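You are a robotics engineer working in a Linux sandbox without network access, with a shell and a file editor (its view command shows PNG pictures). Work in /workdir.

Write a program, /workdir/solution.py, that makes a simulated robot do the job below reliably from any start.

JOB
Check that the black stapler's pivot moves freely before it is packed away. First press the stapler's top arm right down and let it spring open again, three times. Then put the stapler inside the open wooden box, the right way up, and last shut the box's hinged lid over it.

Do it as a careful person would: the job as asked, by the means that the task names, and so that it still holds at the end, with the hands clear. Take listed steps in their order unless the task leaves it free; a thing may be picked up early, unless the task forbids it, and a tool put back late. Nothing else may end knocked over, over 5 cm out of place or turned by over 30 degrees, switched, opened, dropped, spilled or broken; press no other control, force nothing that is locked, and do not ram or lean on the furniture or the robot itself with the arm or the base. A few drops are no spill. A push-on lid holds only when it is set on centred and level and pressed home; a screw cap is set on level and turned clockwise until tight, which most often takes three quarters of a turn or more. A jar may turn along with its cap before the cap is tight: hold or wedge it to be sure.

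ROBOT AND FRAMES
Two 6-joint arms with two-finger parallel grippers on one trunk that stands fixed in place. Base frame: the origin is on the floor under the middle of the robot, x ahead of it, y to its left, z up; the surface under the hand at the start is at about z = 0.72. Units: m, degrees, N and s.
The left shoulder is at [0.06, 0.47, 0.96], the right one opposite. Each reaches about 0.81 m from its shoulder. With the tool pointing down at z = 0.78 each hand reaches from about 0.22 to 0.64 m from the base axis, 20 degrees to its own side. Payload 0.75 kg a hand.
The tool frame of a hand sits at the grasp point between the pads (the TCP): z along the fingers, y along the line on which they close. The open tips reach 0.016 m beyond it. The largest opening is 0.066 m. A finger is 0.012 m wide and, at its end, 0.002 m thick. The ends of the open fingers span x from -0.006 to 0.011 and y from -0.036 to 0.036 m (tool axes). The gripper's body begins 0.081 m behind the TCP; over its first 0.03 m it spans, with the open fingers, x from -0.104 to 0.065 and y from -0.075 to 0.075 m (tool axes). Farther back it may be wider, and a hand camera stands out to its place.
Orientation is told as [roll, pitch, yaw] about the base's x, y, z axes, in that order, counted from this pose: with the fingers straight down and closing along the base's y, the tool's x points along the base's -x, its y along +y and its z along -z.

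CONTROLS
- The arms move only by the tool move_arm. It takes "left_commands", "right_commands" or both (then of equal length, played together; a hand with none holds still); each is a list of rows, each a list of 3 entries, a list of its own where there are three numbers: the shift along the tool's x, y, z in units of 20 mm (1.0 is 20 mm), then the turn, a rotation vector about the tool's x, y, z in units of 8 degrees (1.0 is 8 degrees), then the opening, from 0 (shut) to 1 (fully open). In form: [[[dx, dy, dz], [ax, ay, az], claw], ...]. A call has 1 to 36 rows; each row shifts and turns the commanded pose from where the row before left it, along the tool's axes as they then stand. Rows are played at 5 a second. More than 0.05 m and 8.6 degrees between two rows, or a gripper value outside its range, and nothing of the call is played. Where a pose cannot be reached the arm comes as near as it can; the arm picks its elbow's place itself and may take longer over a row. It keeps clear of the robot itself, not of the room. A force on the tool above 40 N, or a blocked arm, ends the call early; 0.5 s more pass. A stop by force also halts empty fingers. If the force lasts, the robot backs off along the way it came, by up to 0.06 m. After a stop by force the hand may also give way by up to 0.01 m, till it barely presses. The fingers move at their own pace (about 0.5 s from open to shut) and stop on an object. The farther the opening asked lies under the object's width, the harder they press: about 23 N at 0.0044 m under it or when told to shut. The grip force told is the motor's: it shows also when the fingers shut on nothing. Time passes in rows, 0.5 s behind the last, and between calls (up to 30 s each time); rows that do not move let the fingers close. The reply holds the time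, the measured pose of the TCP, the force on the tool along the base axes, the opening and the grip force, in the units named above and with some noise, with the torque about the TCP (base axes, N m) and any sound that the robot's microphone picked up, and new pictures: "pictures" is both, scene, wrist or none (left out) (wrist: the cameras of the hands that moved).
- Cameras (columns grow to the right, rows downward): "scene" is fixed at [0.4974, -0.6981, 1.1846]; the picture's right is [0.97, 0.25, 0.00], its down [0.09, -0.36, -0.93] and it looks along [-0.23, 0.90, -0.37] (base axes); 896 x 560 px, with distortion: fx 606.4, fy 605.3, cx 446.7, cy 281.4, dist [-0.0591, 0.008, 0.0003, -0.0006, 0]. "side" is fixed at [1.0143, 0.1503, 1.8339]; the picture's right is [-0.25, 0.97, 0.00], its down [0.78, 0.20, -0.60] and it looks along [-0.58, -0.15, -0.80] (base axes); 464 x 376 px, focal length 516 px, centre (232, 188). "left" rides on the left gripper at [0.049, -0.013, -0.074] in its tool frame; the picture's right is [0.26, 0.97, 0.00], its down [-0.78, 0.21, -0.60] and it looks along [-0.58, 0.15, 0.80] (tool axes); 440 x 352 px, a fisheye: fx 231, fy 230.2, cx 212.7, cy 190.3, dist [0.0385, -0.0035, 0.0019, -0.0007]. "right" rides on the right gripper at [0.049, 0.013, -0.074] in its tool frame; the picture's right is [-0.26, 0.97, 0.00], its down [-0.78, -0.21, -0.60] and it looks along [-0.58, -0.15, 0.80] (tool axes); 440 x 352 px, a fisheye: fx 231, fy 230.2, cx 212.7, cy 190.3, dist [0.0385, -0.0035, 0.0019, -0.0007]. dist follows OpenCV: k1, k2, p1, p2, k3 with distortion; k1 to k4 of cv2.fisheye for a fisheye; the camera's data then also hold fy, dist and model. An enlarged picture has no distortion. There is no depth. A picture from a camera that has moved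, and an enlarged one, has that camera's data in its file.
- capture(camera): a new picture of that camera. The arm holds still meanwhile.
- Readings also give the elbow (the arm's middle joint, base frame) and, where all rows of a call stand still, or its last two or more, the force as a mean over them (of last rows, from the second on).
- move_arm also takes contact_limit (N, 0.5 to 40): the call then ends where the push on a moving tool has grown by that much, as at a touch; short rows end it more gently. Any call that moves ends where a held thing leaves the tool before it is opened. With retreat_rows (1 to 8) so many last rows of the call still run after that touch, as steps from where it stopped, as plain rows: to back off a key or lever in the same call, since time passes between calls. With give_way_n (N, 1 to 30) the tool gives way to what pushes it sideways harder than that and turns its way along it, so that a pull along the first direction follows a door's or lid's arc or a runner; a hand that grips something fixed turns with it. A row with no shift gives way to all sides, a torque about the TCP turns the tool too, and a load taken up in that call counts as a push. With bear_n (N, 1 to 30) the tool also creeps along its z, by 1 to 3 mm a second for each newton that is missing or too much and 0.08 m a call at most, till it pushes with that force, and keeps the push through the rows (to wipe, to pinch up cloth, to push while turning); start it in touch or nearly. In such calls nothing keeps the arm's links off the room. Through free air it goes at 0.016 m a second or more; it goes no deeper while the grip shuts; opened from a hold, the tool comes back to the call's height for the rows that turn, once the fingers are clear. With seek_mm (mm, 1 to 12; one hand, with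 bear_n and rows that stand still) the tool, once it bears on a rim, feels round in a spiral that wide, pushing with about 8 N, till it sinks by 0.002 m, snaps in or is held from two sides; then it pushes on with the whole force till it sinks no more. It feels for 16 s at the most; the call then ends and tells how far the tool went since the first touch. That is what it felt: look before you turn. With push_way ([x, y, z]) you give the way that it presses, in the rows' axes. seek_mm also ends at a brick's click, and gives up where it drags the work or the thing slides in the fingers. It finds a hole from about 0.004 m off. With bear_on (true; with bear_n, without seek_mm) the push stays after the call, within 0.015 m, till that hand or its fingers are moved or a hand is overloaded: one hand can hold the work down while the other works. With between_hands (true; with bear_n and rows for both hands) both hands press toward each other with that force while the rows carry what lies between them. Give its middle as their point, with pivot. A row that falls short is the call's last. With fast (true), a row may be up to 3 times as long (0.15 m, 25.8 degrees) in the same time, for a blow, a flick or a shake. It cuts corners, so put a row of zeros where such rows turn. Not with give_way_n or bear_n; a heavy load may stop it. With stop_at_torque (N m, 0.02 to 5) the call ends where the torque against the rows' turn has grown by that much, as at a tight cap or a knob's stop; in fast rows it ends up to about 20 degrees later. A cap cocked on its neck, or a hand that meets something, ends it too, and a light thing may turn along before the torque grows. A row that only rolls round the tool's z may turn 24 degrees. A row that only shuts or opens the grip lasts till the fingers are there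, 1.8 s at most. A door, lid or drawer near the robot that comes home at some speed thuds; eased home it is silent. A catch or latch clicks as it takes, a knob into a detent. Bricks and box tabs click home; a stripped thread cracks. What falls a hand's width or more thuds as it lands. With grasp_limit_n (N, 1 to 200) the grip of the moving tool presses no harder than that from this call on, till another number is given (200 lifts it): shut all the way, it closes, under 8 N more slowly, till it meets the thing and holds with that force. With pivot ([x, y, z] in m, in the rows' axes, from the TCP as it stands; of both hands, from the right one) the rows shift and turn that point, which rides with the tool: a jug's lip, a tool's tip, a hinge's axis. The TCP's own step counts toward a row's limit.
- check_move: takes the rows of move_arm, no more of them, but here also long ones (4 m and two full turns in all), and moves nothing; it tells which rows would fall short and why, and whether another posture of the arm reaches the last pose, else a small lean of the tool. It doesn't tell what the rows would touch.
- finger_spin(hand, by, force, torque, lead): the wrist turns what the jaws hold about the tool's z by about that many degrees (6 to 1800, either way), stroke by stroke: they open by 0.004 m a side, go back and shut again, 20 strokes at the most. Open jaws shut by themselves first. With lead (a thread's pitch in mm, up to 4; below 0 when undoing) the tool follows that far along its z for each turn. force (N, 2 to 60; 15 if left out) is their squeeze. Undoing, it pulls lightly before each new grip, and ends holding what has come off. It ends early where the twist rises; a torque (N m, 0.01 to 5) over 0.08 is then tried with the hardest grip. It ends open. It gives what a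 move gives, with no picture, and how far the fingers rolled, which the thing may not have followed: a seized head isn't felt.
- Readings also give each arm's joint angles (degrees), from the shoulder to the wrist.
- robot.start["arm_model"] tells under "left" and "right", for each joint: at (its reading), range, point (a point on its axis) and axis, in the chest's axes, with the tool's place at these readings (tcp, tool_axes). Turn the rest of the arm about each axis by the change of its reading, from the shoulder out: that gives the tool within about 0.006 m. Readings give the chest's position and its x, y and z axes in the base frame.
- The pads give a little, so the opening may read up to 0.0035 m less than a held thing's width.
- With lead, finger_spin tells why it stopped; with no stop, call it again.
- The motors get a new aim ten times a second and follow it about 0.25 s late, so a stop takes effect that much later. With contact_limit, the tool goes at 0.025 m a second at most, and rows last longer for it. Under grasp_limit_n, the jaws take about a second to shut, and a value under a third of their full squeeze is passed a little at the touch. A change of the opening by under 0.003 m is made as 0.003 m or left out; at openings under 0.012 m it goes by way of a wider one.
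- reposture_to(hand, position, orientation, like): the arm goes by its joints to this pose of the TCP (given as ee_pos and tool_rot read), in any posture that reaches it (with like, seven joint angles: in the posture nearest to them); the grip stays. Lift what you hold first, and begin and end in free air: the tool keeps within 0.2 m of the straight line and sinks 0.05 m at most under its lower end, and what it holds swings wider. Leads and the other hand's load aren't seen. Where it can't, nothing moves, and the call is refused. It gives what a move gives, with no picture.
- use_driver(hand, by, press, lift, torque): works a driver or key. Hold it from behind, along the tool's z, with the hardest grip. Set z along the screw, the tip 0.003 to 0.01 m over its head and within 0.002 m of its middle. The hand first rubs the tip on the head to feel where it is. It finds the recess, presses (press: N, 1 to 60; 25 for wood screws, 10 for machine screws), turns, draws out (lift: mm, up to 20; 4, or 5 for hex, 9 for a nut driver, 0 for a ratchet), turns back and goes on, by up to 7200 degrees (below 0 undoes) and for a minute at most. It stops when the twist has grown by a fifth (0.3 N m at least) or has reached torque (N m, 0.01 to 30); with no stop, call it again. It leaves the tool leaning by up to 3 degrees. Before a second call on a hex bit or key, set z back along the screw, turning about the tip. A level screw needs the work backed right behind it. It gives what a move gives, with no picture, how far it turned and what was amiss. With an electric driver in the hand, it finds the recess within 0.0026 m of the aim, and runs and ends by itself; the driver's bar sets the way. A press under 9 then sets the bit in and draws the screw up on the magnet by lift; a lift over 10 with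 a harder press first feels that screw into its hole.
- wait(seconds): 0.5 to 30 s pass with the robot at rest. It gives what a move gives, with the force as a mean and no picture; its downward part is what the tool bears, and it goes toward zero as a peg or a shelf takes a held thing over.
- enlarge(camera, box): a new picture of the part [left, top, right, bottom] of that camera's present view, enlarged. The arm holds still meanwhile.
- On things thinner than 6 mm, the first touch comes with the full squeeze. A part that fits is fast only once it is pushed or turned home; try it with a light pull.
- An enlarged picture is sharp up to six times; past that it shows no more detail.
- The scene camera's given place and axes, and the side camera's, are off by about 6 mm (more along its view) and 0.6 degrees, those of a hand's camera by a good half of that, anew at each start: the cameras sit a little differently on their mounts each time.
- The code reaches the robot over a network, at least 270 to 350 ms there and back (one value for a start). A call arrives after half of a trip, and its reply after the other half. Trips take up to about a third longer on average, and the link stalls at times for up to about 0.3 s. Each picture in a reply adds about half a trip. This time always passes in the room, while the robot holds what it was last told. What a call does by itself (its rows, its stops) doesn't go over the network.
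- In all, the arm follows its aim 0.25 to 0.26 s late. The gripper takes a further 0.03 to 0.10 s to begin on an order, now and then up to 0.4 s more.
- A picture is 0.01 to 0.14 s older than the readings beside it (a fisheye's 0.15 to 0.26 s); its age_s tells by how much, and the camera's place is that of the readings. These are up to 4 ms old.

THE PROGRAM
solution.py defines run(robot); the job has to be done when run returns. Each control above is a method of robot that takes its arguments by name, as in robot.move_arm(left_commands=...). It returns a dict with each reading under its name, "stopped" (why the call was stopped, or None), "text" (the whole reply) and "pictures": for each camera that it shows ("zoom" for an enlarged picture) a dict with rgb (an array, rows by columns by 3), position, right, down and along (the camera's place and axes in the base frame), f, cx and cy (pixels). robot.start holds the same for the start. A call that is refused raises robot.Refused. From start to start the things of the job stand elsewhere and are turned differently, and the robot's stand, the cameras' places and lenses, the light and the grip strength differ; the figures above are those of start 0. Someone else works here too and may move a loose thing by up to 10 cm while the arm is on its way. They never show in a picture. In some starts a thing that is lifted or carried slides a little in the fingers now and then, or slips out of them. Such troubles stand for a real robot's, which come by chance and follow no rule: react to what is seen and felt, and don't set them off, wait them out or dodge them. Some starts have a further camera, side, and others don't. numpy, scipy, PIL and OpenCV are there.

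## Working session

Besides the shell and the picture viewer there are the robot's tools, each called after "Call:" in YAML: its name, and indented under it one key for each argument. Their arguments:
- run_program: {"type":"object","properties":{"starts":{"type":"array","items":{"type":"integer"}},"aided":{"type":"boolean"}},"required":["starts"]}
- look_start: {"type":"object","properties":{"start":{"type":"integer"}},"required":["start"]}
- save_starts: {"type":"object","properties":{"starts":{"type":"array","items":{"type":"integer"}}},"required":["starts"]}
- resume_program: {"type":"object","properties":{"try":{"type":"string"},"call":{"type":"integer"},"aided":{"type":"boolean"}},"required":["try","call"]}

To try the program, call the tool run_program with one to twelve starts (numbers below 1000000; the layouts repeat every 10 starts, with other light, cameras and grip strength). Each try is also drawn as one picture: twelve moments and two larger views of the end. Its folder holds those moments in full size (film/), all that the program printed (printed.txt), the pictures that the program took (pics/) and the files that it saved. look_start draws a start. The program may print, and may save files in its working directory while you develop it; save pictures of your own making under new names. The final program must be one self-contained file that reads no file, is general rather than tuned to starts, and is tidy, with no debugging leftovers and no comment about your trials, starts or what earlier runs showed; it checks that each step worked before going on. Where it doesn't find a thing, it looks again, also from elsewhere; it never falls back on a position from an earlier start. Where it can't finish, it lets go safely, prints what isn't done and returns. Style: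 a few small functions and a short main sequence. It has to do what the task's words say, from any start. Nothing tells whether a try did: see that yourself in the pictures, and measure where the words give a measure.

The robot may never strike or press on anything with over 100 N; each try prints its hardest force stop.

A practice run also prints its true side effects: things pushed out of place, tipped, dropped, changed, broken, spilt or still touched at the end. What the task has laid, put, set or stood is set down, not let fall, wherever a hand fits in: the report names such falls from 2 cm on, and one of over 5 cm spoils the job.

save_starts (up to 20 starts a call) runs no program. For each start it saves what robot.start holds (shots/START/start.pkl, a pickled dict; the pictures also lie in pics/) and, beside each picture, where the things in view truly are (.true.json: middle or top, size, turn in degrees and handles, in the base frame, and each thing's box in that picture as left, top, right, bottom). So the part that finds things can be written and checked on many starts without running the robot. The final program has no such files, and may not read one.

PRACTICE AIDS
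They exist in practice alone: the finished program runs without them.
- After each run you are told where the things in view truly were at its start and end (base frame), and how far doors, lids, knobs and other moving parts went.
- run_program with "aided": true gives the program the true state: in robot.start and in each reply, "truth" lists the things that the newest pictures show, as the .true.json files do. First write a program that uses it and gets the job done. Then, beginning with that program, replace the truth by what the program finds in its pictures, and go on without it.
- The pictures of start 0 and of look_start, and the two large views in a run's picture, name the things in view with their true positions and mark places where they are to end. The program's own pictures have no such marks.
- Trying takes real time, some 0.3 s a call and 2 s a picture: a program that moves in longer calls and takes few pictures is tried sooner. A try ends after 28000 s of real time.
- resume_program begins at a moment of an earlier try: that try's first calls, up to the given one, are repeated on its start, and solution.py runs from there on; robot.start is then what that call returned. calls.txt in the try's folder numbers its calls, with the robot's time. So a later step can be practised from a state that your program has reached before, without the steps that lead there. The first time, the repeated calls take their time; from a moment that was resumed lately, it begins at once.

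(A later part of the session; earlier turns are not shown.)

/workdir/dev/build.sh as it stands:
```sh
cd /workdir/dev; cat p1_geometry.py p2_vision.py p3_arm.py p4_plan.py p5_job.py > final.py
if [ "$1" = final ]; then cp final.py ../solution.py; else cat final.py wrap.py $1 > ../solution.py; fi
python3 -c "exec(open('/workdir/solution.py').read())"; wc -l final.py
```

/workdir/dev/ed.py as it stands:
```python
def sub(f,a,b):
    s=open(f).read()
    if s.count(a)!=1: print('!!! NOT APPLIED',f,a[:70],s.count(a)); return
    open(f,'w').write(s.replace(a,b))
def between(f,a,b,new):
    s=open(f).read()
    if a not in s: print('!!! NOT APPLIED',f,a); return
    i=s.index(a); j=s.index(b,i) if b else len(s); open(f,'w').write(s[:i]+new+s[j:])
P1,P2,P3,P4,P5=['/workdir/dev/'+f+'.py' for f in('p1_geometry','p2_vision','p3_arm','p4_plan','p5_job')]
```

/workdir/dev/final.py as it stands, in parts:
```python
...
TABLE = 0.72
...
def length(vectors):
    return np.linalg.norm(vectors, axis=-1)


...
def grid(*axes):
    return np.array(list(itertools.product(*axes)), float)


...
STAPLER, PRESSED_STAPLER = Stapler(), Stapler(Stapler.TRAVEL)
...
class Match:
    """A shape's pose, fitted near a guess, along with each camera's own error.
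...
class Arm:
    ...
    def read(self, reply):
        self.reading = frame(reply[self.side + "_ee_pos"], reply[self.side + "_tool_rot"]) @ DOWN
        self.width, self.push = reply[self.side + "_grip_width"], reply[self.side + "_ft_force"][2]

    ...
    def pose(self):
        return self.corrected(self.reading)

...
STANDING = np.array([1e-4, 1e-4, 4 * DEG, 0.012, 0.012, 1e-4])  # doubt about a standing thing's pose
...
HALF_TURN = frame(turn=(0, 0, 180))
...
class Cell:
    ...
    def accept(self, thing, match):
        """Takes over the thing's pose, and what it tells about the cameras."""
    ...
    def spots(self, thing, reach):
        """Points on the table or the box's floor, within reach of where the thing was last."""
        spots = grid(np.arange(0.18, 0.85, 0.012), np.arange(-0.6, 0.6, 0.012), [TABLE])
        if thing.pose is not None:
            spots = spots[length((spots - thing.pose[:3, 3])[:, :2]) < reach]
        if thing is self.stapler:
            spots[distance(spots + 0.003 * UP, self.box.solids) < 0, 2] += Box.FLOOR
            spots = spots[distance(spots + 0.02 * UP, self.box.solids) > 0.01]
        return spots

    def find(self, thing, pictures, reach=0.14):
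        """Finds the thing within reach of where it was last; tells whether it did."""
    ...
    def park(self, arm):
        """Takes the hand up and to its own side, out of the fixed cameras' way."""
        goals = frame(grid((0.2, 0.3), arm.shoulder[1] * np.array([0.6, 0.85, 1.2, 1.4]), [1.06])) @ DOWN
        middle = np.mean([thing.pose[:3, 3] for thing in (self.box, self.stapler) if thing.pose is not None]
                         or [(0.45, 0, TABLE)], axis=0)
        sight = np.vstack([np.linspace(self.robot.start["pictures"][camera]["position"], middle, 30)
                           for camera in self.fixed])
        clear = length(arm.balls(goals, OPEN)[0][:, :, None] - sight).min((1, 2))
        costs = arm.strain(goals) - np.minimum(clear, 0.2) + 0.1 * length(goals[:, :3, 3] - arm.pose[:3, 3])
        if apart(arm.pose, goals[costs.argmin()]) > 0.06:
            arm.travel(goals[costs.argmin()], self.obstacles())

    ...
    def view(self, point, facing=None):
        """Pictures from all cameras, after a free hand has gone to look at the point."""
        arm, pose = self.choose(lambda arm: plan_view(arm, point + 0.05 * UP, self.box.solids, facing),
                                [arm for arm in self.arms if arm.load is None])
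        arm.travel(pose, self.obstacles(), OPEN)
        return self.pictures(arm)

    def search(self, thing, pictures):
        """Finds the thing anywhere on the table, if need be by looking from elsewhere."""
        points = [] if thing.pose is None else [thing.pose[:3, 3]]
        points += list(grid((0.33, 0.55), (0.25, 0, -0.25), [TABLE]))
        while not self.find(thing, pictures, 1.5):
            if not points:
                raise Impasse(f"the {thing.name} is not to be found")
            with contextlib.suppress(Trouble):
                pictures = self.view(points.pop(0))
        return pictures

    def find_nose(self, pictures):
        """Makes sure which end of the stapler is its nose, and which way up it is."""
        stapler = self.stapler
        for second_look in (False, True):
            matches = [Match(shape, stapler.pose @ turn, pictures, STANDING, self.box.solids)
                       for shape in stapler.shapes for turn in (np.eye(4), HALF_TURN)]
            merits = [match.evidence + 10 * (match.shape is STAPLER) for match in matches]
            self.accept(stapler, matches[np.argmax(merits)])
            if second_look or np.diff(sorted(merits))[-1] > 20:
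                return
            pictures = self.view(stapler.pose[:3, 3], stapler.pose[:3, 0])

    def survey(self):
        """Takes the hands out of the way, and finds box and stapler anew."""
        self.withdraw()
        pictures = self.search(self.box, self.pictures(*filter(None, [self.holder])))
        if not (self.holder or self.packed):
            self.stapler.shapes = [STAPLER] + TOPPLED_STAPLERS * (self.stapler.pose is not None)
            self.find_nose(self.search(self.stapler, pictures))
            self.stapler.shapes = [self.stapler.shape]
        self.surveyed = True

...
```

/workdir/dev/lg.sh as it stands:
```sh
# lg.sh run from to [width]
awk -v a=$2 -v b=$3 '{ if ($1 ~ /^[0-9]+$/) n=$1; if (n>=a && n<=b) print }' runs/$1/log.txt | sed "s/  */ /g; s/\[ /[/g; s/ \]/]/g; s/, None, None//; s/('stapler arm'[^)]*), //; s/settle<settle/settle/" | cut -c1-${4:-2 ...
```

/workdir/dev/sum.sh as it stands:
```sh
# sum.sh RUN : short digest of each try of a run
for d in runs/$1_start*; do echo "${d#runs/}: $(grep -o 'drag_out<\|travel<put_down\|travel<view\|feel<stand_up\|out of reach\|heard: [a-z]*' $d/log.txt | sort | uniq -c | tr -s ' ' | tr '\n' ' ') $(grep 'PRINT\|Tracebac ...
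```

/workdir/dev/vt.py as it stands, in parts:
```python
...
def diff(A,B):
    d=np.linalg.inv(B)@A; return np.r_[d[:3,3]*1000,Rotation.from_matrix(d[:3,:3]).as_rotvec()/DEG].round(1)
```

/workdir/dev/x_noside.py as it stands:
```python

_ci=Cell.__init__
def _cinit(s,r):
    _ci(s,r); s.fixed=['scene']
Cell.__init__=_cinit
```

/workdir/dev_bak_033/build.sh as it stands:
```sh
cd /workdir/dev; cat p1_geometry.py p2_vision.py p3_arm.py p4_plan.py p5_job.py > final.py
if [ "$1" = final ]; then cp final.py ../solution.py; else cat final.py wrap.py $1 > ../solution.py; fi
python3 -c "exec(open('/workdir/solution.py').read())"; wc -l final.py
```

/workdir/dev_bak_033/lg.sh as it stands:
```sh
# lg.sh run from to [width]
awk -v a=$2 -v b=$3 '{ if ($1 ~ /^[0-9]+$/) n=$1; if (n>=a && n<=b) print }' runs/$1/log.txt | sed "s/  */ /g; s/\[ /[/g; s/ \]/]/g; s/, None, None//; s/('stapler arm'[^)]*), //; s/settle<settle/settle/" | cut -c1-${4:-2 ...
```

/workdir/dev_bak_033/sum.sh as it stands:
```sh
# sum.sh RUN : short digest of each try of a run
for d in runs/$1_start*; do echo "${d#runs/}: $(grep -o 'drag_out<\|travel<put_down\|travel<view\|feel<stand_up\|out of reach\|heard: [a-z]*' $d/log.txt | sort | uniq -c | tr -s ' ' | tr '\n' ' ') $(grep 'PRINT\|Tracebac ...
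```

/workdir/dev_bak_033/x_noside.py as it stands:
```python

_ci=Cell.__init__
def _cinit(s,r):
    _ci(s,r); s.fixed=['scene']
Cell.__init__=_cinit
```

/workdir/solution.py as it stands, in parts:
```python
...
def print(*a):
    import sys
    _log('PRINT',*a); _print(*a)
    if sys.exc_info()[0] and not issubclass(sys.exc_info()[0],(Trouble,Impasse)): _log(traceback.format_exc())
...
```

```bash
cd /workdir; export OMP_NUM_THREADS=1 OPENBLAS_NUM_THREADS=1; python3 - <<'E'
exec(open('dev/ed.py').read())
sub(P5,"""        spots = grid(np.arange(0.18, 0.85, 0.012), np.arange(-0.6, 0.6, 0.012), [TABLE])
""","""        spots = grid(np.arange(0.18, 0.8, 0.012), np.arange(-0.5, 0.5, 0.012), [TABLE])
        spots = spots[length(spots[:, :2]) < 0.8]
""")
sub(P5,"np.array([0.6, 0.85, 1.2, 1.4])","np.array([0.6, 0.85])")
sub(P5,"""        while not self.find(thing, pictures, 1.5):
""","""        while not (self.find(thing, pictures, 1.5) and (thing is self.box or self.verify_stapler(pictures))):
""")
between(P5,"    def find_nose(","    def survey(",'''    def verify_stapler(self, pictures):
        """Tells whether what was found is the stapler, and settles which end is its nose and which way up it is."""
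        stapler = self.stapler
        for second_look in (False, True):
            matches = [Match(shape, stapler.pose @ turn, pictures, STANDING, self.box.solids)
                       for shape in stapler.shapes for turn in (np.eye(4), HALF_TURN)]
            merits = [match.evidence + 10 * (match.shape is STAPLER) for match in matches]
            best = matches[np.argmax(merits)]
            self.accept(stapler, best)
            if second_look or (best.evidence > 35 and np.diff(sorted(merits))[-1] > 20):
                return best.convincing
            pictures = self.view(stapler.pose[:3, 3], stapler.pose[:3, 0])

''')
sub(P5,"self.find_nose(self.search(self.stapler, pictures))","self.search(self.stapler, pictures)")
E
grep -n "find_nose" dev/*.py | grep -v "^dev/t\|final"; sh dev/build.sh x_noside.py; python3 dev/see.py 035_start150 14,34 2 400 2>&1 | tail -2; ls runs/035_start150/film | head -20
```

```text
1252 final.py
00_0s.png
01_15s.png
02_35s.png
03_58s.png
04_72s.png
05_90s.png
06_111s.png
07_134s.png
08_158s.png
09_182s.png
10_207s.png
11_238s.png
```

Call:
run_program:
  starts: [141,149,159,151,154,157]

```text
start 141: the program ran to its end; ended at 201 s after 133 calls; force stops 0; side effects: none; picture: runs/036_start141/film.png
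truly, at the start (base frame, m): stapler arm middle [0.288, 0.262, 0.761], turned to -0.0 degrees (shut 0.0, open 9.0); stapler middle [0.286, 0.261, 0.736], turned 29.0 degrees; block box top [0.489, 0.098, 0.726], turned 178.0 degrees; block box lid middle [0.581, 0.095, 0.858], turned to 104.0 degrees (shut 0.0, open 104.0); block box middle [0.489, 0.098, 0.754], turned 178.0 degrees; USB cable connector middle [0.452, -0.301, 0.723], turned -135.0 degrees; USB cable connector middle [0.528, -0.293, 0.723], turned 45.0 degrees; USB cable middle [0.53, -0.304, 0.722]; eraser middle [0.352, 0.426, 0.726], turned -135.0 degrees
truly, at the end (base frame, m): stapler arm middle [0.477, 0.101, 0.767], turned to -0.0 degrees (shut 0.0, open 9.0); stapler middle [0.477, 0.1, 0.742], turned 103.0 degrees; block box top [0.489, 0.098, 0.726], turned 178.0 degrees; block box lid middle [0.487, 0.098, 0.792], turned to -0.0 degrees (shut 0.0, open 104.0); eraser middle [0.352, 0.426, 0.726], turned -135.0 degrees; USB cable connector middle [0.452, -0.301, 0.723], turned -135.0 degrees; block box middle [0.489, 0.098, 0.754], turned 178.0 degrees; USB cable connector middle [0.528, -0.293, 0.723], turned 45.0 degrees; USB cable middle [0.53, -0.304, 0.722]
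truly, parts that move: stapler arm turns from 0 (shut) to 9 (open) degrees: -0 at the start, -0 to 9 on the way, -0 at the end; block box lid turns from 0 (shut) to 104 (open) degrees: 104 at the start, -0 to 104 on the way, -0 at the end

start 149: the program ran to its end; ended at 285 s after 179 calls; force stops 0; side effects: none; picture: runs/036_start149/film.png
truly, at the start (base frame, m): stapler arm middle [0.328, 0.13, 0.761], turned to -0.0 degrees (shut 0.0, open 9.0); stapler middle [0.327, 0.13, 0.736], turned -2.0 degrees; block box top [0.467, -0.015, 0.726], turned -116.0 degrees; block box lid middle [0.508, 0.067, 0.858], turned to 104.0 degrees (shut 0.0, open 104.0); block box middle [0.467, -0.015, 0.754], turned -116.0 degrees; USB cable connector middle [0.523, -0.301, 0.723], turned -135.0 degrees; eraser middle [0.453, 0.312, 0.726], turned -135.0 degrees; USB cable connector middle [0.598, -0.293, 0.723], turned 45.0 degrees
truly, at the end (base frame, m): stapler arm middle [0.469, -0.019, 0.767], turned to -0.0 degrees (shut 0.0, open 9.0); stapler middle [0.47, -0.019, 0.742], turned 162.0 degrees; block box top [0.467, -0.015, 0.726], turned -116.0 degrees; block box lid middle [0.467, -0.016, 0.792], turned to -0.0 degrees (shut 0.0, open 104.0); eraser middle [0.453, 0.312, 0.726], turned -135.0 degrees
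truly, parts that move: stapler arm turns from 0 (shut) to 9 (open) degrees: -0 at the start, -0 to 9 on the way, -0 at the end; block box lid turns from 0 (shut) to 104 (open) degrees: 104 at the start, -0 to 104 on the way, -0 at the end
pack_stapler: the fingers did not close on the stapler as planned

start 159: the program ran to its end; ended at 229 s after 157 calls; force stops 0; side effects: none; picture: runs/036_start159/film.png
truly, at the start (base frame, m): stapler arm middle [0.328, 0.13, 0.761], turned to -0.0 degrees (shut 0.0, open 9.0); stapler middle [0.327, 0.13, 0.736], turned -2.0 degrees; block box top [0.467, -0.015, 0.726], turned -116.0 degrees; block box lid middle [0.508, 0.067, 0.858], turned to 104.0 degrees (shut 0.0, open 104.0); eraser middle [0.453, 0.312, 0.726], turned -135.0 degrees; block box middle [0.467, -0.015, 0.754], turned -116.0 degrees; USB cable connector middle [0.523, -0.301, 0.723], turned -135.0 degrees; USB cable connector middle [0.598, -0.293, 0.723], turned 45.0 degrees; USB cable middle [0.601, -0.304, 0.722]
truly, at the end (base frame, m): stapler arm middle [0.467, -0.016, 0.767], turned to -0.0 degrees (shut 0.0, open 9.0); stapler middle [0.466, -0.016, 0.742], turned -18.0 degrees; block box top [0.467, -0.015, 0.726], turned -116.0 degrees; block box lid middle [0.467, -0.017, 0.792], turned to -0.0 degrees (shut 0.0, open 104.0); eraser middle [0.453, 0.312, 0.726], turned -135.0 degrees
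truly, parts that move: stapler arm turns from 0 (shut) to 9 (open) degrees: -0 at the start, -0 to 9 on the way, -0 at the end; block box lid turns from 0 (shut) to 104 (open) degrees: 104 at the start, -0 to 104 on the way, -0 at the end

start 151: the program ran to its end; ended at 183 s after 127 calls; force stops 0; side effects: none; picture: runs/036_start151/film.png
truly, at the start (base frame, m): stapler arm middle [0.288, 0.262, 0.761], turned to -0.0 degrees (shut 0.0, open 9.0); stapler middle [0.286, 0.261, 0.736], turned 29.0 degrees; block box top [0.489, 0.098, 0.726], turned 178.0 degrees; block box lid middle [0.581, 0.095, 0.858], turned to 104.0 degrees (shut 0.0, open 104.0); block box middle [0.489, 0.098, 0.754], turned 178.0 degrees; USB cable connector middle [0.452, -0.301, 0.723], turned -135.0 degrees; USB cable connector middle [0.528, -0.293, 0.723], turned 45.0 degrees; USB cable middle [0.53, -0.304, 0.722]; eraser middle [0.352, 0.426, 0.726], turned -135.0 degrees
truly, at the end (base frame, m): stapler arm middle [0.487, 0.097, 0.767], turned to -0.0 degrees (shut 0.0, open 9.0); stapler middle [0.487, 0.095, 0.742], turned 87.0 degrees; block box top [0.489, 0.098, 0.726], turned 178.0 degrees; block box lid middle [0.487, 0.098, 0.792], turned to -0.0 degrees (shut 0.0, open 104.0); eraser middle [0.352, 0.426, 0.726], turned -135.0 degrees; USB cable connector middle [0.452, -0.301, 0.723], turned -135.0 degrees; block box middle [0.489, 0.098, 0.754], turned 178.0 degrees; USB cable connector middle [0.528, -0.293, 0.723], turned 45.0 degrees; USB cable middle [0.53, -0.304, 0.722]
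truly, parts that move: stapler arm turns from 0 (shut) to 9 (open) degrees: -0 at the start, -0 to 9 on the way, -0 at the end; block box lid turns from 0 (shut) to 104 (open) degrees: 104 at the start, -0 to 104 on the way, -0 at the end

start 154: the program ran to its end; ended at 225 s after 145 calls; force stops 0; side effects: none; picture: runs/036_start154/film.png
truly, at the start (base frame, m): stapler arm middle [0.246, 0.247, 0.761], turned to -0.0 degrees (shut 0.0, open 9.0); stapler middle [0.247, 0.247, 0.736], turned -147.0 degrees; block box top [0.468, 0.04, 0.726], turned -109.0 degrees; block box lid middle [0.498, 0.126, 0.858], turned to 104.0 degrees (shut 0.0, open 104.0); eraser middle [0.447, 0.376, 0.726], turned -135.0 degrees; block box middle [0.468, 0.04, 0.754], turned -109.0 degrees
truly, at the end (base frame, m): stapler arm middle [0.466, 0.033, 0.767], turned to -0.0 degrees (shut 0.0, open 9.0); stapler middle [0.464, 0.034, 0.742], turned -21.0 degrees; block box top [0.468, 0.04, 0.726], turned -109.0 degrees; block box lid middle [0.467, 0.038, 0.792], turned to -0.0 degrees (shut 0.0, open 104.0); eraser middle [0.447, 0.376, 0.726], turned -135.0 degrees; USB cable connector middle [0.452, -0.301, 0.723], turned -135.0 degrees; block box middle [0.468, 0.04, 0.754], turned -109.0 degrees
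truly, parts that move: stapler arm turns from 0 (shut) to 9 (open) degrees: -0 at the start, -0 to 9 on the way, -0 at the end; block box lid turns from 0 (shut) to 104 (open) degrees: 104 at the start, -0 to 104 on the way, -0 at the end
test_pivot: the stapler is not where it was
shut_lid: the box is not where it was

start 157: the program ran to its end; ended at 260 s after 167 calls; force stops 0; side effects: none; picture: runs/036_start157/film.png
truly, at the start (base frame, m): stapler arm middle [0.367, 0.123, 0.761], turned to -0.0 degrees (shut 0.0, open 9.0); stapler middle [0.368, 0.124, 0.736], turned -148.0 degrees; block box top [0.438, -0.034, 0.726], turned -139.0 degrees; block box lid middle [0.507, 0.027, 0.858], turned to 104.0 degrees (shut 0.0, open 104.0); eraser middle [0.363, 0.293, 0.726], turned -135.0 degrees; block box middle [0.438, -0.034, 0.754], turned -139.0 degrees; USB cable connector middle [0.452, -0.301, 0.723], turned -135.0 degrees; USB cable connector middle [0.528, -0.293, 0.723], turned 45.0 degrees; USB cable middle [0.53, -0.304, 0.722]
truly, at the end (base frame, m): stapler arm middle [0.441, -0.042, 0.767], turned to -0.0 degrees (shut 0.0, open 9.0); stapler middle [0.442, -0.043, 0.742], turned 146.0 degrees; block box top [0.438, -0.034, 0.726], turned -139.0 degrees; block box lid middle [0.437, -0.035, 0.792], turned to -0.0 degrees (shut 0.0, open 104.0); USB cable connector middle [0.452, -0.301, 0.723], turned -135.0 degrees; eraser middle [0.363, 0.293, 0.726], turned -135.0 degrees; USB cable connector middle [0.528, -0.293, 0.723], turned 45.0 degrees; USB cable middle [0.53, -0.304, 0.722]; block box middle [0.438, -0.034, 0.754], turned -139.0 degrees
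truly, parts that move: stapler arm turns from 0 (shut) to 9 (open) degrees: -0 at the start, -0 to 9 on the way, -0 at the end; block box lid turns from 0 (shut) to 104 (open) degrees: 104 at the start, -0 to 104 on the way, -0 at the end
test_pivot: the stapler is not where it was
```

```bash
cd /workdir; sh dev/sum.sh 036; sh dev/lg.sh 036_start141 0 200 190 | grep "SEE\|view\|PRINT" | awk 'NR<6 || NR>11'; echo; sh dev/lg.sh 036_start149 78 112 190 | grep -v "settle at"; echo; sh dev/lg.sh 036_start154 105 140 190 | grep "SEE\|PRINT\|travel"
```

```text
036_start141:  3 heard: thud  1 travel<put_down  1 travel<view   
036_start149:  1 drag_out<  3 heard: thud  1 travel<put_down  pack_stapler: the fingers did not close on the stapler as planned| 
036_start151:  4 heard: thud  1 travel<put_down   
036_start154:  4 heard: thud  1 travel<put_down  test_pivot: the stapler is not where it was|shut_lid: the box is not where it was| 
036_start157:  5 heard: thud  1 travel<put_down  test_pivot: the stapler is not where it was| 
036_start159:  1 drag_out<  4 heard: thud  1 travel<put_down   
 3 SEE box [0.4834 0.1013 0.72 -0. -0. 178.3] [0.76] [310] ev 143 others []
 4 t=14 l travel<view at [0.2701 0.198 1.0056] lag [1.4 -0.6 5.6 -0.5 -0.6 0.4] F [1.4, -1.3, 5.2] w 0.0661 span 0.421 
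 6 SEE stapler [0.2772 0.2647 0.72 -0. 0. 29.5] [0.65 0.76] [51 90] ev 58 others [(57, 6), (2, 642)] [-3.4 -1.3 -2.2 0.5 -1.2 -0.2 -3.]
 6 SEE stapler [0.2783 0.2648 0.72 -0. 0. 29.5] [0.73 0.76] [45 90] ev 60 others [(28, 151)] [-3.6 -1.3 -2.2 0.4 -1.3 -0.3 -3.4]
 9 SEE stapler [0.2748 0.2584 0.72 -0. -0. 29.9] [0.64 0.71] [51 118] ev 59 others [] [-2.4 3.2 -2.3 0.1 -0. -0.8 -13.9]
 78 SEE stapler [0.2905 0.2587 0.72 -0. 0. 30.1] [0.64 0.7] [53 115] ev 64 others [] [-3.8 -2. -0.6 0.4 1. -1. -18.2]
 83 SEE stapler [0.2936 0.2596 0.72 -0. 0. 30.2] [0.64 0.72] [53 121] ev 68 others [] [-4.7 -3.4 -0.3 0.6 0.8 -0.9 -17.8]
 89 SEE stapler [0.2921 0.26 0.72 -0. 0. 30.3] [0.59 0.74] [43 113] ev 62 others [] [-4.2 -2.9 -0.2 0.4 0.8 -1. -16.5]
 97 SEE stapler [0.297 0.2608 0.72 -0. -0. 30.8] [0.41 0.75] [25 56] ev 27 others [] [-3.7 -2.5 0.6 0.5 0.5 -0.9 -13.8]
100 SEE stapler [0.29 0.2639 0.8221 4.3 -1.5 30.3] [0.74 0.69] [78 50] ev 53 others [(53, 0), (52, 3), (52, 6)] [-3.3 -2.5 -0.2 0.6 0.7 -0.9 -12.3]
103 SEE box [0.4899 0.1059 0.72 0. 0. 178.4] [0.77 0.48] [194 24] ev 93 others [] [-3.3 -2.5 -0.2 0.6 0.7 -0.9 -12.3]
103 SEE stapler [0.4891 0.0987 0.812 -6.2 -2.1 89.4] [0.67 0.76] [99 60] ev 62 others [(61, 1), (59, 2), (56, 2)] [-3.2 -0.8 -0.8 1.6 1.2 -1.1 -15.]
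120 SEE box [0.4921 0.1058 0.72 0. -0. 178.4] [0.77 0.6] [234 102] ev 140 others [] [-3.8 -0.3 -0.9 3.8 0.2 -0.9 -15.7]
120 SEE stapler [0.4798 0.1077 0.7265 -0. 0. 103.1] [0.7 0.48] [50 92] ev 36 others [(14, 151)] [-3.8 -0.3 -0.9 3.8 0.2 -0.9 -15.7]
123 SEE box [0.4819 0.1093 0.72 0. -0. 178.6] [0.78 0.72] [295 155] ev 202 others [] [-3.5 -1.8 -1.2 2.3 -0.1 -0.5 -6.1]
133 SEE box [0.4786 0.1083 0.72 0. 0. 178.] [0.81] [120] ev 61 others [(-20, 14)]

 78 t=107 l travel<hover at [0.3395 0.1274 0.8564] lag [3.9 -1.3 7.5 -0.7 -0.4 0.5] F [2.3, -2.5, 5.3] w 0.0661 span 0.422 
 80 SEE stapler [0.3261 0.1304 0.72 -0. -0. -3.] [0.76 0.75] [122 124] ev 111 others [] [2.5 -0.6 -1.5 5.5 -1.4 0.6 -1.8]
 settled [2.1 -0.1 0.6 -0.1 -0.1 -0.2]
 86 SEE stapler [0.3278 0.1302 0.72 -0. -0. -3.] [0.74 0.76] [111 123] ev 105 others [] [2.3 -1.4 -1.9 5.4 -1.9 0.4 -1.2]
 87 t=116 l grip<take_hold at [0.336 0.1309 0.808] lag [2.1 -1.8 4.3 -0.4 -0.3 -0.1] F [0.4, -3.3, 4.2] w 0.058 span 0.412 
 settled [0.2 0.3 -1.4 0.1 -0.1 -0.3]
 93 t=124 l grip<take_hold at [0.337 0.131 0.7619] lag [3.4 -2.5 4.8 -0.5 -0.5 0.3] F [3.4, -5.7, 3.0] w 0.0347 span 0.413 
 95 SEE stapler [0.3277 0.129 0.72 0. -0. -2.5] [0.71 0.71] [86 100] ev 74 others [] [3.5 -1.6 -1.7 4.6 -2.5 0.3 -1.1]
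 96 t=132 l drag_out<pack_stapler at [0.3348 0.2407 0.7629] lag [-2.3 -0. -9.3 0.8 1. 0.] F [7.5, -10.5, -11.0] w 0.0347 span 0.331 
 97 t=134 l grip<release at [0.3368 0.2407 0.7652] lag [-0.4 -0. -7. 0.7 0.4 0.1] F [7.9, -7.4, -10.1] w 0.0445 span 0.331 
 98 t=136 l lift<release at [0.3343 0.2453 0.8612] lag [-2.7 4.1 -11.1 0.9 0.8 0.1] F [0.4, 1.5, -8.7] w 0.0445 span 0.347 
 99 t=138 l grip<release at [0.3346 0.2447 0.8631] lag [-2.4 3.5 -9.2 1. 0.8 0.1] F [0.1, 1.4, -8.5] w 0.0655 span 0.349 
101 SEE box [0.4614 -0.015 0.72 -0. -0. -116.2] [0.73 0.72] [319 55] ev 160 others [] [1.9 -0.4 -1.8 3.5 -2.6 0.3 -3.1]
101 SEE stapler [0.324 0.2388 0.72 -0. -0. -2.1] [0.77 0.76] [142 124] ev 123 others [] [2. -0.2 -1.8 3.7 -2.6 0.3 -2.2]
105 t=153 l travel<hover at [0.337 0.2351 0.8545] lag [4. -3.5 5.7 -0.4 -0.9 -0.] F [3.0, -1.3, 5.8] w 0.0655 span 0.441 
107 SEE stapler [0.3236 0.2406 0.72 -0. 0. -2.] [0.78 0.76] [142 122] ev 122 others [] [-0. -1.7 -1.7 3.7 -2.2 0.2 -4.5]
 settled [1. 0.1 0.3 -0.3 -0.1 0.1]

106 SEE stapler [0.2663 0.1911 0.72 -0. -0. -120.2] [0.75 0.74] [62 104] ev 74 others [] [-1.2 -1.7 -2.4 3.2 0.5 -0.7 2.]
109 SEE stapler [0.2649 0.1965 0.8158 -2. 0.4 -120.5] [0.49 0.73] [70 105] ev 58 others [(58, 1), (58, 0), (57, 2)] [-0.7 -1.3 -2.3 2.9 0.4 -0.7 1.3]
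111 t=161 l travel<put_down at [0.468 0.0364 0.8587] lag [0.9 0.2 3. 0.7 -0.2 -0.1] F [1.9, -1.8, 3.3] w 0.0338 span 0.551 
113 SEE box [0.4668 0.0538 0.72 -0. 0. -108.9] [0.78 0.5] [208 33] ev 105 others [] [-0.7 -1.3 -2.3 2.9 0.4 -0.7 1.3]
113 SEE stapler [0.4621 0.0379 0.8135 -0.6 -0.5 -22.] [0.66 0.72] [63 104] ev 64 others [(64, 1), (64, 1), (64, 0), (64, 1)] [1. -2.5 -0.8 5.1 1.8 -1. 3.6]
131 SEE box [0.4588 0.0513 0.72 -0. 0. -108.6] [0.78 0.61] [224 126] ev 142 others [] [2.4 0.8 0.9 2. 1.4 -0.5 3.2]
131 SEE stapler [0.4563 0.0441 0.7265 0. -0. -21.] [0.64 0.46] [59 123] ev 39 others [] [2.4 0.8 0.9 2. 1.4 -0.5 3.2]
133 t=199 l travel<hover at [0.3869 0.1741 0.9674] lag [1.7 -1. 6.6 -0.4 -0.6 0.2] F [-0.4, -1.5, 5.6] w 0.0659 span 0.347 
135 SEE box [0.4833 0.0466 0.72 -0. 0. -109.9] [0.78 0.73] [290 164] ev 201 others [] [0. -3.2 0. 0.9 -1.2 -3.3 -5.4]
PRINT shut_lid: the box is not where it was
136 t=203 l travel<hover at [0.4129 0.1712 0.9698] lag [0.4 -0.8 9.1 -0.1 -0.7 0.2] F [-0.9, -1.1, 6.1] w 0.0659 span 0.381 
138 SEE box [0.4797 0.0467 0.72 -0. 0. -109.9] [0.77 0.72] [290 152] ev 199 others [] [0. -3.3 0. 0.5 -1.9 -3.9 -4.6]
```

```bash
cd /workdir; sh dev/lg.sh 036_start149 107 150 210 | grep -v "settle at"
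```

```text
107 SEE stapler [0.3236 0.2406 0.72 -0. 0. -2.] [0.78 0.76] [142 122] ev 122 others [] [-0. -1.7 -1.7 3.7 -2.2 0.2 -4.5]
 settled [1. 0.1 0.3 -0.3 -0.1 0.1]
113 SEE stapler [0.3237 0.2421 0.72 -0. 0. -2.2] [0.76 0.8] [132 123] ev 123 others [] [-0.4 -1.2 -1.6 3.7 -2.1 0.2 -3.9]
114 t=163 l grip<take_hold at [0.333 0.2409 0.8078] lag [4.4 -4.2 5.3 -0.6 -0.8 0.3] F [3.9, -1.0, 5.2] w 0.0577 span 0.434 
 settled [-0.1 0.1 -0.3 0. -0.2 0.2]
119 t=170 l grip<take_hold at [0.3326 0.2422 0.7632] lag [4.8 -3.7 4.5 -0.6 -0.8 -0.1] F [-7.2, 4.0, 4.8] w 0.0336 span 0.432 
121 SEE stapler [0.2785 0.2476 0.72 -0. 0. -5.] [0.69 0.58] [126 69] ev 62 others [] [-0.6 -1.8 -1.7 1.8 -1.9 -0.7 -1.4]
PRINT pack_stapler: the fingers did not close on the stapler as planned
122 t=174 l grip<withdraw at [0.3348 0.2417 0.7631] lag [4.9 -3.6 4.4 -0.5 -0.8 -0.1] F [-0.7, 1.0, 1.7] w 0.0454 span 0.432 
123 t=177 l lift<withdraw at [0.3332 0.2416 0.8797] lag [-1.7 0. -12.4 0.6 1.6 0.2] F [-1.1, 0.2, -9.5] w 0.0454 span 0.446 
124 t=180 l travel<park at [0.3008 0.2808 1.0568] lag [0.8 -1.2 -3.3 0.2 0.7 -0.1] F [11.8, -7.3, 5.5] w 0.0454 span 0.433 
125 SEE box [0.4605 -0.0158 0.72 -0. -0. -116.1] [0.73] [319] ev 136 others []
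125 SEE stapler [0.2612 0.2481 0.72 -0. -0. -4.4] [0.71] [142] ev 58 others [(30, 16), (19, 7), (13, 7)]
125 SEE stapler [0.2612 0.2481 0.72 -0. -0. -4.4] [0.71] [142] ev 59 others [(30, 20), (21, 151), (20, 149), (19, 13), (14, 5), (14, 151)]
128 t=188 l travel<hover at [0.2722 0.2462 0.8547] lag [2. -1.2 5.8 -0.6 -1.2 0.] F [2.0, -0.9, 5.1] w 0.0661 span 0.385 
130 SEE stapler [0.2674 0.248 0.72 -0. 0. -5.1] [0.71 0.76] [142 120] ev 112 others [] [-0.6 -1.9 -1.3 2.4 -2.3 -0.4 -4.7]
 settled [2.9 -0.6 0.6 -0.3 -0.5 0.1]
136 SEE stapler [0.2665 0.2486 0.72 -0. 0. -5.2] [0.7 0.79] [132 122] ev 112 others [] [-1.1 -1.7 -1.4 2.5 -2.5 -0.3 -3.9]
137 t=198 l grip<take_hold at [0.2778 0.2469 0.8081] lag [3.9 -3.1 2.3 -0.5 -0.7 -0.1] F [-1.1, 1.2, 4.2] w 0.058 span 0.387 
 settled [-1.1 0.9 0.1 0.2 0.2 -0.1]
142 t=205 l grip<take_hold at [0.2743 0.2485 0.763] lag [2.8 -3.3 4.4 -0.4 -0.6 -0.] F [1.9, -1.7, 6.5] w 0.0328 span 0.383 
144 SEE stapler [0.2664 0.2509 0.72 -0. 0. -6.3] [0.67 0.75] [105 84] ev 76 others [] [-1.2 -1.5 -1.4 2.7 -2.5 -0.2 -3.2]
145 t=210 l lift<pick_up at [0.2712 0.25 0.8592] lag [-3. 1.6 -10.9 1. 1.1 -0.1] F [0.2, 0.1, -12.1] w 0.0328 span 0.392 
147 SEE stapler [0.263 0.2529 0.8171 1.1 1.2 -6.5] [0.41 0.57] [112 84] ev 35 others [(34, 3), (29, 20), (28, 20), (-9, 40)] [-1.5 -1.7 -1.2 2.9 -2.8 -0. -3.3]
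149 t=224 l travel<put_down at [0.4526 -0.0135 0.8545] lag [-1.4 -1.1 0.4 0.5 0.4 -0.1] F [-15.9, 22.1, -1.8] w 0.0328 span 0.571 
```

```bash
cd /workdir; sh dev/build.sh final; awk 'length>120{print FILENAME": "FNR": "length}' solution.py; python3 -m pyflakes solution.py 2>&1 | head; python3 - <<'E'
import ast,re,collections
src=open('solution.py').read(); t=ast.parse(src)
words=collections.Counter(re.findall(r'[A-Za-z_]\w*',re.sub(r'""".*?"""|#.*','',src,flags=re.S*0)))
defs=set()
for n in ast.walk(t):
    if isinstance(n,(ast.FunctionDef,ast.ClassDef)): defs.add(n.name)
    if isinstance(n,ast.Name) and isinstance(n.ctx,ast.Store): defs.add(n.id)
    if isinstance(n,ast.Attribute) and isinstance(n.ctx,ast.Store): defs.add(n.attr)
    if isinstance(n,ast.arg): defs.add(n.arg)
print([d for d in defs if words[d]<2])
for f in ast.walk(t):
    if isinstance(f,ast.FunctionDef):
        st={n.id for n in ast.walk(f) if isinstance(n,ast.Name) and isinstance(n.ctx,ast.Store)}|{a.arg for a in f.args.args}
        ld={n.id for n in ast.walk(f) if isinstance(n,ast.Name) and isinstance(n.ctx,ast.Load)}
        if st-ld-{'_','self'}: print(f.name,st-ld)
E
grep -n "open(\|pickle\|truth\|start [0-9]\|TODO\|debug" solution.py
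```

```text
1252 final.py
python3.13: No module named pyflakes
[]
```

Call:
run_program:
  starts: [161,163,167,169,162,168]

```text
start 161: the program ran to its end; ended at 215 s after 145 calls; force stops 0; side effects: none; picture: runs/037_start161/film.png
truly, at the start (base frame, m): stapler arm middle [0.288, 0.262, 0.761], turned to -0.0 degrees (shut 0.0, open 9.0); stapler middle [0.286, 0.261, 0.736], turned 29.0 degrees; block box top [0.489, 0.098, 0.726], turned 178.0 degrees; block box lid middle [0.581, 0.095, 0.858], turned to 104.0 degrees (shut 0.0, open 104.0); block box middle [0.489, 0.098, 0.754], turned 178.0 degrees; eraser middle [0.352, 0.426, 0.726], turned -135.0 degrees; USB cable connector middle [0.452, -0.301, 0.723], turned -135.0 degrees; USB cable connector middle [0.528, -0.293, 0.723], turned 45.0 degrees; USB cable middle [0.53, -0.304, 0.722]
truly, at the end (base frame, m): stapler arm middle [0.491, 0.102, 0.767], turned to -0.0 degrees (shut 0.0, open 9.0); stapler middle [0.491, 0.101, 0.742], turned 87.0 degrees; block box top [0.489, 0.098, 0.726], turned 178.0 degrees; block box lid middle [0.487, 0.098, 0.792], turned to -0.0 degrees (shut 0.0, open 104.0); eraser middle [0.352, 0.426, 0.726], turned -135.0 degrees; USB cable connector middle [0.452, -0.301, 0.723], turned -135.0 degrees; USB cable connector middle [0.528, -0.293, 0.723], turned 45.0 degrees; USB cable middle [0.53, -0.304, 0.722]
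truly, parts that move: stapler arm turns from 0 (shut) to 9 (open) degrees: -0 at the start, -0 to 9 on the way, -0 at the end; block box lid turns from 0 (shut) to 104 (open) degrees: 104 at the start, -0 to 104 on the way, -0 at the end

start 163: the program ran to its end; ended at 216 s after 146 calls; force stops 0; side effects: none; picture: runs/037_start163/film.png
truly, at the start (base frame, m): stapler arm middle [0.29, 0.184, 0.761], turned to -0.0 degrees (shut 0.0, open 9.0); stapler middle [0.289, 0.183, 0.736], turned 32.0 degrees; block box top [0.601, 0.086, 0.726], turned -104.0 degrees; block box lid middle [0.623, 0.176, 0.858], turned to 104.0 degrees (shut 0.0, open 104.0); eraser middle [0.448, 0.378, 0.726], turned -135.0 degrees
truly, at the end (base frame, m): stapler arm middle [0.597, 0.09, 0.767], turned to -0.0 degrees (shut 0.0, open 9.0); stapler middle [0.599, 0.09, 0.742], turned 174.0 degrees; block box top [0.601, 0.086, 0.726], turned -104.0 degrees; block box lid middle [0.601, 0.085, 0.792], turned to -0.0 degrees (shut 0.0, open 104.0); USB cable connector middle [0.452, -0.301, 0.723], turned -135.0 degrees; eraser middle [0.448, 0.378, 0.726], turned -135.0 degrees; USB cable connector middle [0.528, -0.293, 0.723], turned 45.0 degrees; USB cable middle [0.53, -0.304, 0.722]
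truly, parts that move: stapler arm turns from 0 (shut) to 9 (open) degrees: -0 at the start, -0 to 9 on the way, -0 at the end; block box lid turns from 0 (shut) to 104 (open) degrees: 104 at the start, -0 to 104 on the way, -0 at the end

start 167: the program ran to its end; ended at 270 s after 167 calls; force stops 0; side effects: none; picture: runs/037_start167/film.png
truly, at the start (base frame, m): stapler arm middle [0.367, 0.123, 0.761], turned to -0.0 degrees (shut 0.0, open 9.0); stapler middle [0.368, 0.124, 0.736], turned -148.0 degrees; block box top [0.438, -0.034, 0.726], turned -139.0 degrees; block box lid middle [0.507, 0.027, 0.858], turned to 104.0 degrees (shut 0.0, open 104.0); block box middle [0.438, -0.034, 0.754], turned -139.0 degrees; USB cable connector middle [0.452, -0.301, 0.723], turned -135.0 degrees; USB cable connector middle [0.528, -0.293, 0.723], turned 45.0 degrees; eraser middle [0.363, 0.293, 0.726], turned -135.0 degrees; USB cable middle [0.53, -0.304, 0.722]
truly, at the end (base frame, m): stapler arm middle [0.439, -0.039, 0.767], turned to -0.0 degrees (shut 0.0, open 9.0); stapler middle [0.44, -0.04, 0.742], turned 146.0 degrees; block box top [0.438, -0.034, 0.726], turned -139.0 degrees; block box lid middle [0.437, -0.035, 0.792], turned to -0.0 degrees (shut 0.0, open 104.0); eraser middle [0.363, 0.293, 0.726], turned -135.0 degrees; USB cable connector middle [0.452, -0.301, 0.723], turned -135.0 degrees
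truly, parts that move: stapler arm turns from 0 (shut) to 9 (open) degrees: -0 at the start, -0 to 9 on the way, -0 at the end; block box lid turns from 0 (shut) to 104 (open) degrees: 104 at the start, -0 to 104 on the way, -0 at the end

start 169: the program ran to its end; ended at 272 s after 179 calls; force stops 0; side effects: none; picture: runs/037_start169/film.png
truly, at the start (base frame, m): stapler arm middle [0.328, 0.13, 0.761], turned to -0.0 degrees (shut 0.0, open 9.0); stapler middle [0.327, 0.13, 0.736], turned -2.0 degrees; block box top [0.467, -0.015, 0.726], turned -116.0 degrees; block box lid middle [0.508, 0.067, 0.858], turned to 104.0 degrees (shut 0.0, open 104.0); block box middle [0.467, -0.015, 0.754], turned -116.0 degrees; eraser middle [0.453, 0.312, 0.726], turned -135.0 degrees; USB cable connector middle [0.523, -0.301, 0.723], turned -135.0 degrees; USB cable connector middle [0.598, -0.293, 0.723], turned 45.0 degrees; USB cable middle [0.601, -0.304, 0.722]
truly, at the end (base frame, m): stapler arm middle [0.468, -0.016, 0.767], turned to -0.0 degrees (shut 0.0, open 9.0); stapler middle [0.469, -0.016, 0.742], turned 161.0 degrees; block box top [0.467, -0.015, 0.726], turned -116.0 degrees; block box lid middle [0.467, -0.017, 0.792], turned to -0.0 degrees (shut 0.0, open 104.0); eraser middle [0.453, 0.312, 0.726], turned -135.0 degrees; USB cable connector middle [0.523, -0.301, 0.723], turned -135.0 degrees; USB cable connector middle [0.598, -0.293, 0.723], turned 45.0 degrees; block box middle [0.467, -0.015, 0.754], turned -116.0 degrees; USB cable middle [0.601, -0.304, 0.722]
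truly, parts that move: stapler arm turns from 0 (shut) to 9 (open) degrees: -0 at the start, -0 to 9 on the way, -0 at the end; block box lid turns from 0 (shut) to 104 (open) degrees: 104 at the start, -0 to 104 on the way, -0 at the end

start 162: the program ran to its end; ended at 310 s after 211 calls; force stops 0; side effects: none; picture: runs/037_start162/film.png
truly, at the start (base frame, m): stapler arm middle [0.274, -0.085, 0.761], turned to -0.0 degrees (shut 0.0, open 9.0); stapler middle [0.275, -0.085, 0.736], turned -166.0 degrees; block box top [0.291, -0.251, 0.726], turned 178.0 degrees; block box lid middle [0.383, -0.254, 0.858], turned to 104.0 degrees (shut 0.0, open 104.0); block box middle [0.291, -0.251, 0.754], turned 178.0 degrees; eraser middle [0.55, -0.018, 0.726], turned -180.0 degrees; USB cable connector middle [0.166, -0.58, 0.723], turned 0.0 degrees; USB cable middle [0.16, -0.59, 0.722]; ream of paper middle [0.47, -0.68, 0.746], turned 170.0 degrees
truly, at the end (base frame, m): stapler arm middle [0.292, -0.254, 0.767], turned to -0.0 degrees (shut 0.0, open 9.0); stapler middle [0.292, -0.255, 0.742], turned 89.0 degrees; block box top [0.291, -0.251, 0.726], turned 178.0 degrees; block box lid middle [0.289, -0.251, 0.792], turned to -0.0 degrees (shut 0.0, open 104.0); block box middle [0.291, -0.251, 0.754], turned 178.0 degrees
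truly, parts that move: stapler arm turns from 0 (shut) to 9 (open) degrees: -0 at the start, -0 to 9 on the way, -0 at the end; block box lid turns from 0 (shut) to 104 (open) degrees: 104 at the start, -0 to 104 on the way, -0 at the end
test_pivot: the stapler is not where it was

start 168: the program ran to its end; ended at 224 s after 153 calls; force stops 0; side effects: none; picture: runs/037_start168/film.png
truly, at the start (base frame, m): stapler arm middle [0.298, 0.153, 0.761], turned to -0.0 degrees (shut 0.0, open 9.0); stapler middle [0.299, 0.153, 0.736], turned -174.0 degrees; block box top [0.478, 0.007, 0.726], turned -158.0 degrees; block box lid middle [0.563, 0.041, 0.858], turned to 104.0 degrees (shut 0.0, open 104.0); block box middle [0.478, 0.007, 0.754], turned -158.0 degrees; USB cable connector middle [0.523, -0.301, 0.723], turned -135.0 degrees; USB cable connector middle [0.598, -0.293, 0.723], turned 45.0 degrees; USB cable middle [0.601, -0.304, 0.722]
truly, at the end (base frame, m): stapler arm middle [0.48, 0.008, 0.767], turned to -0.0 degrees (shut 0.0, open 9.0); stapler middle [0.479, 0.009, 0.742], turned -61.0 degrees; block box lid middle [0.476, 0.006, 0.792], turned to -0.0 degrees (shut 0.0, open 104.0); USB cable connector middle [0.523, -0.301, 0.723], turned -135.0 degrees; eraser middle [0.444, 0.404, 0.726], turned -135.0 degrees
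truly, parts that move: stapler arm turns from 0 (shut) to 9 (open) degrees: -0 at the start, -0 to 9 on the way, -0 at the end; block box lid turns from 0 (shut) to 104 (open) degrees: 104 at the start, -0 to 104 on the way, -0 at the end
```

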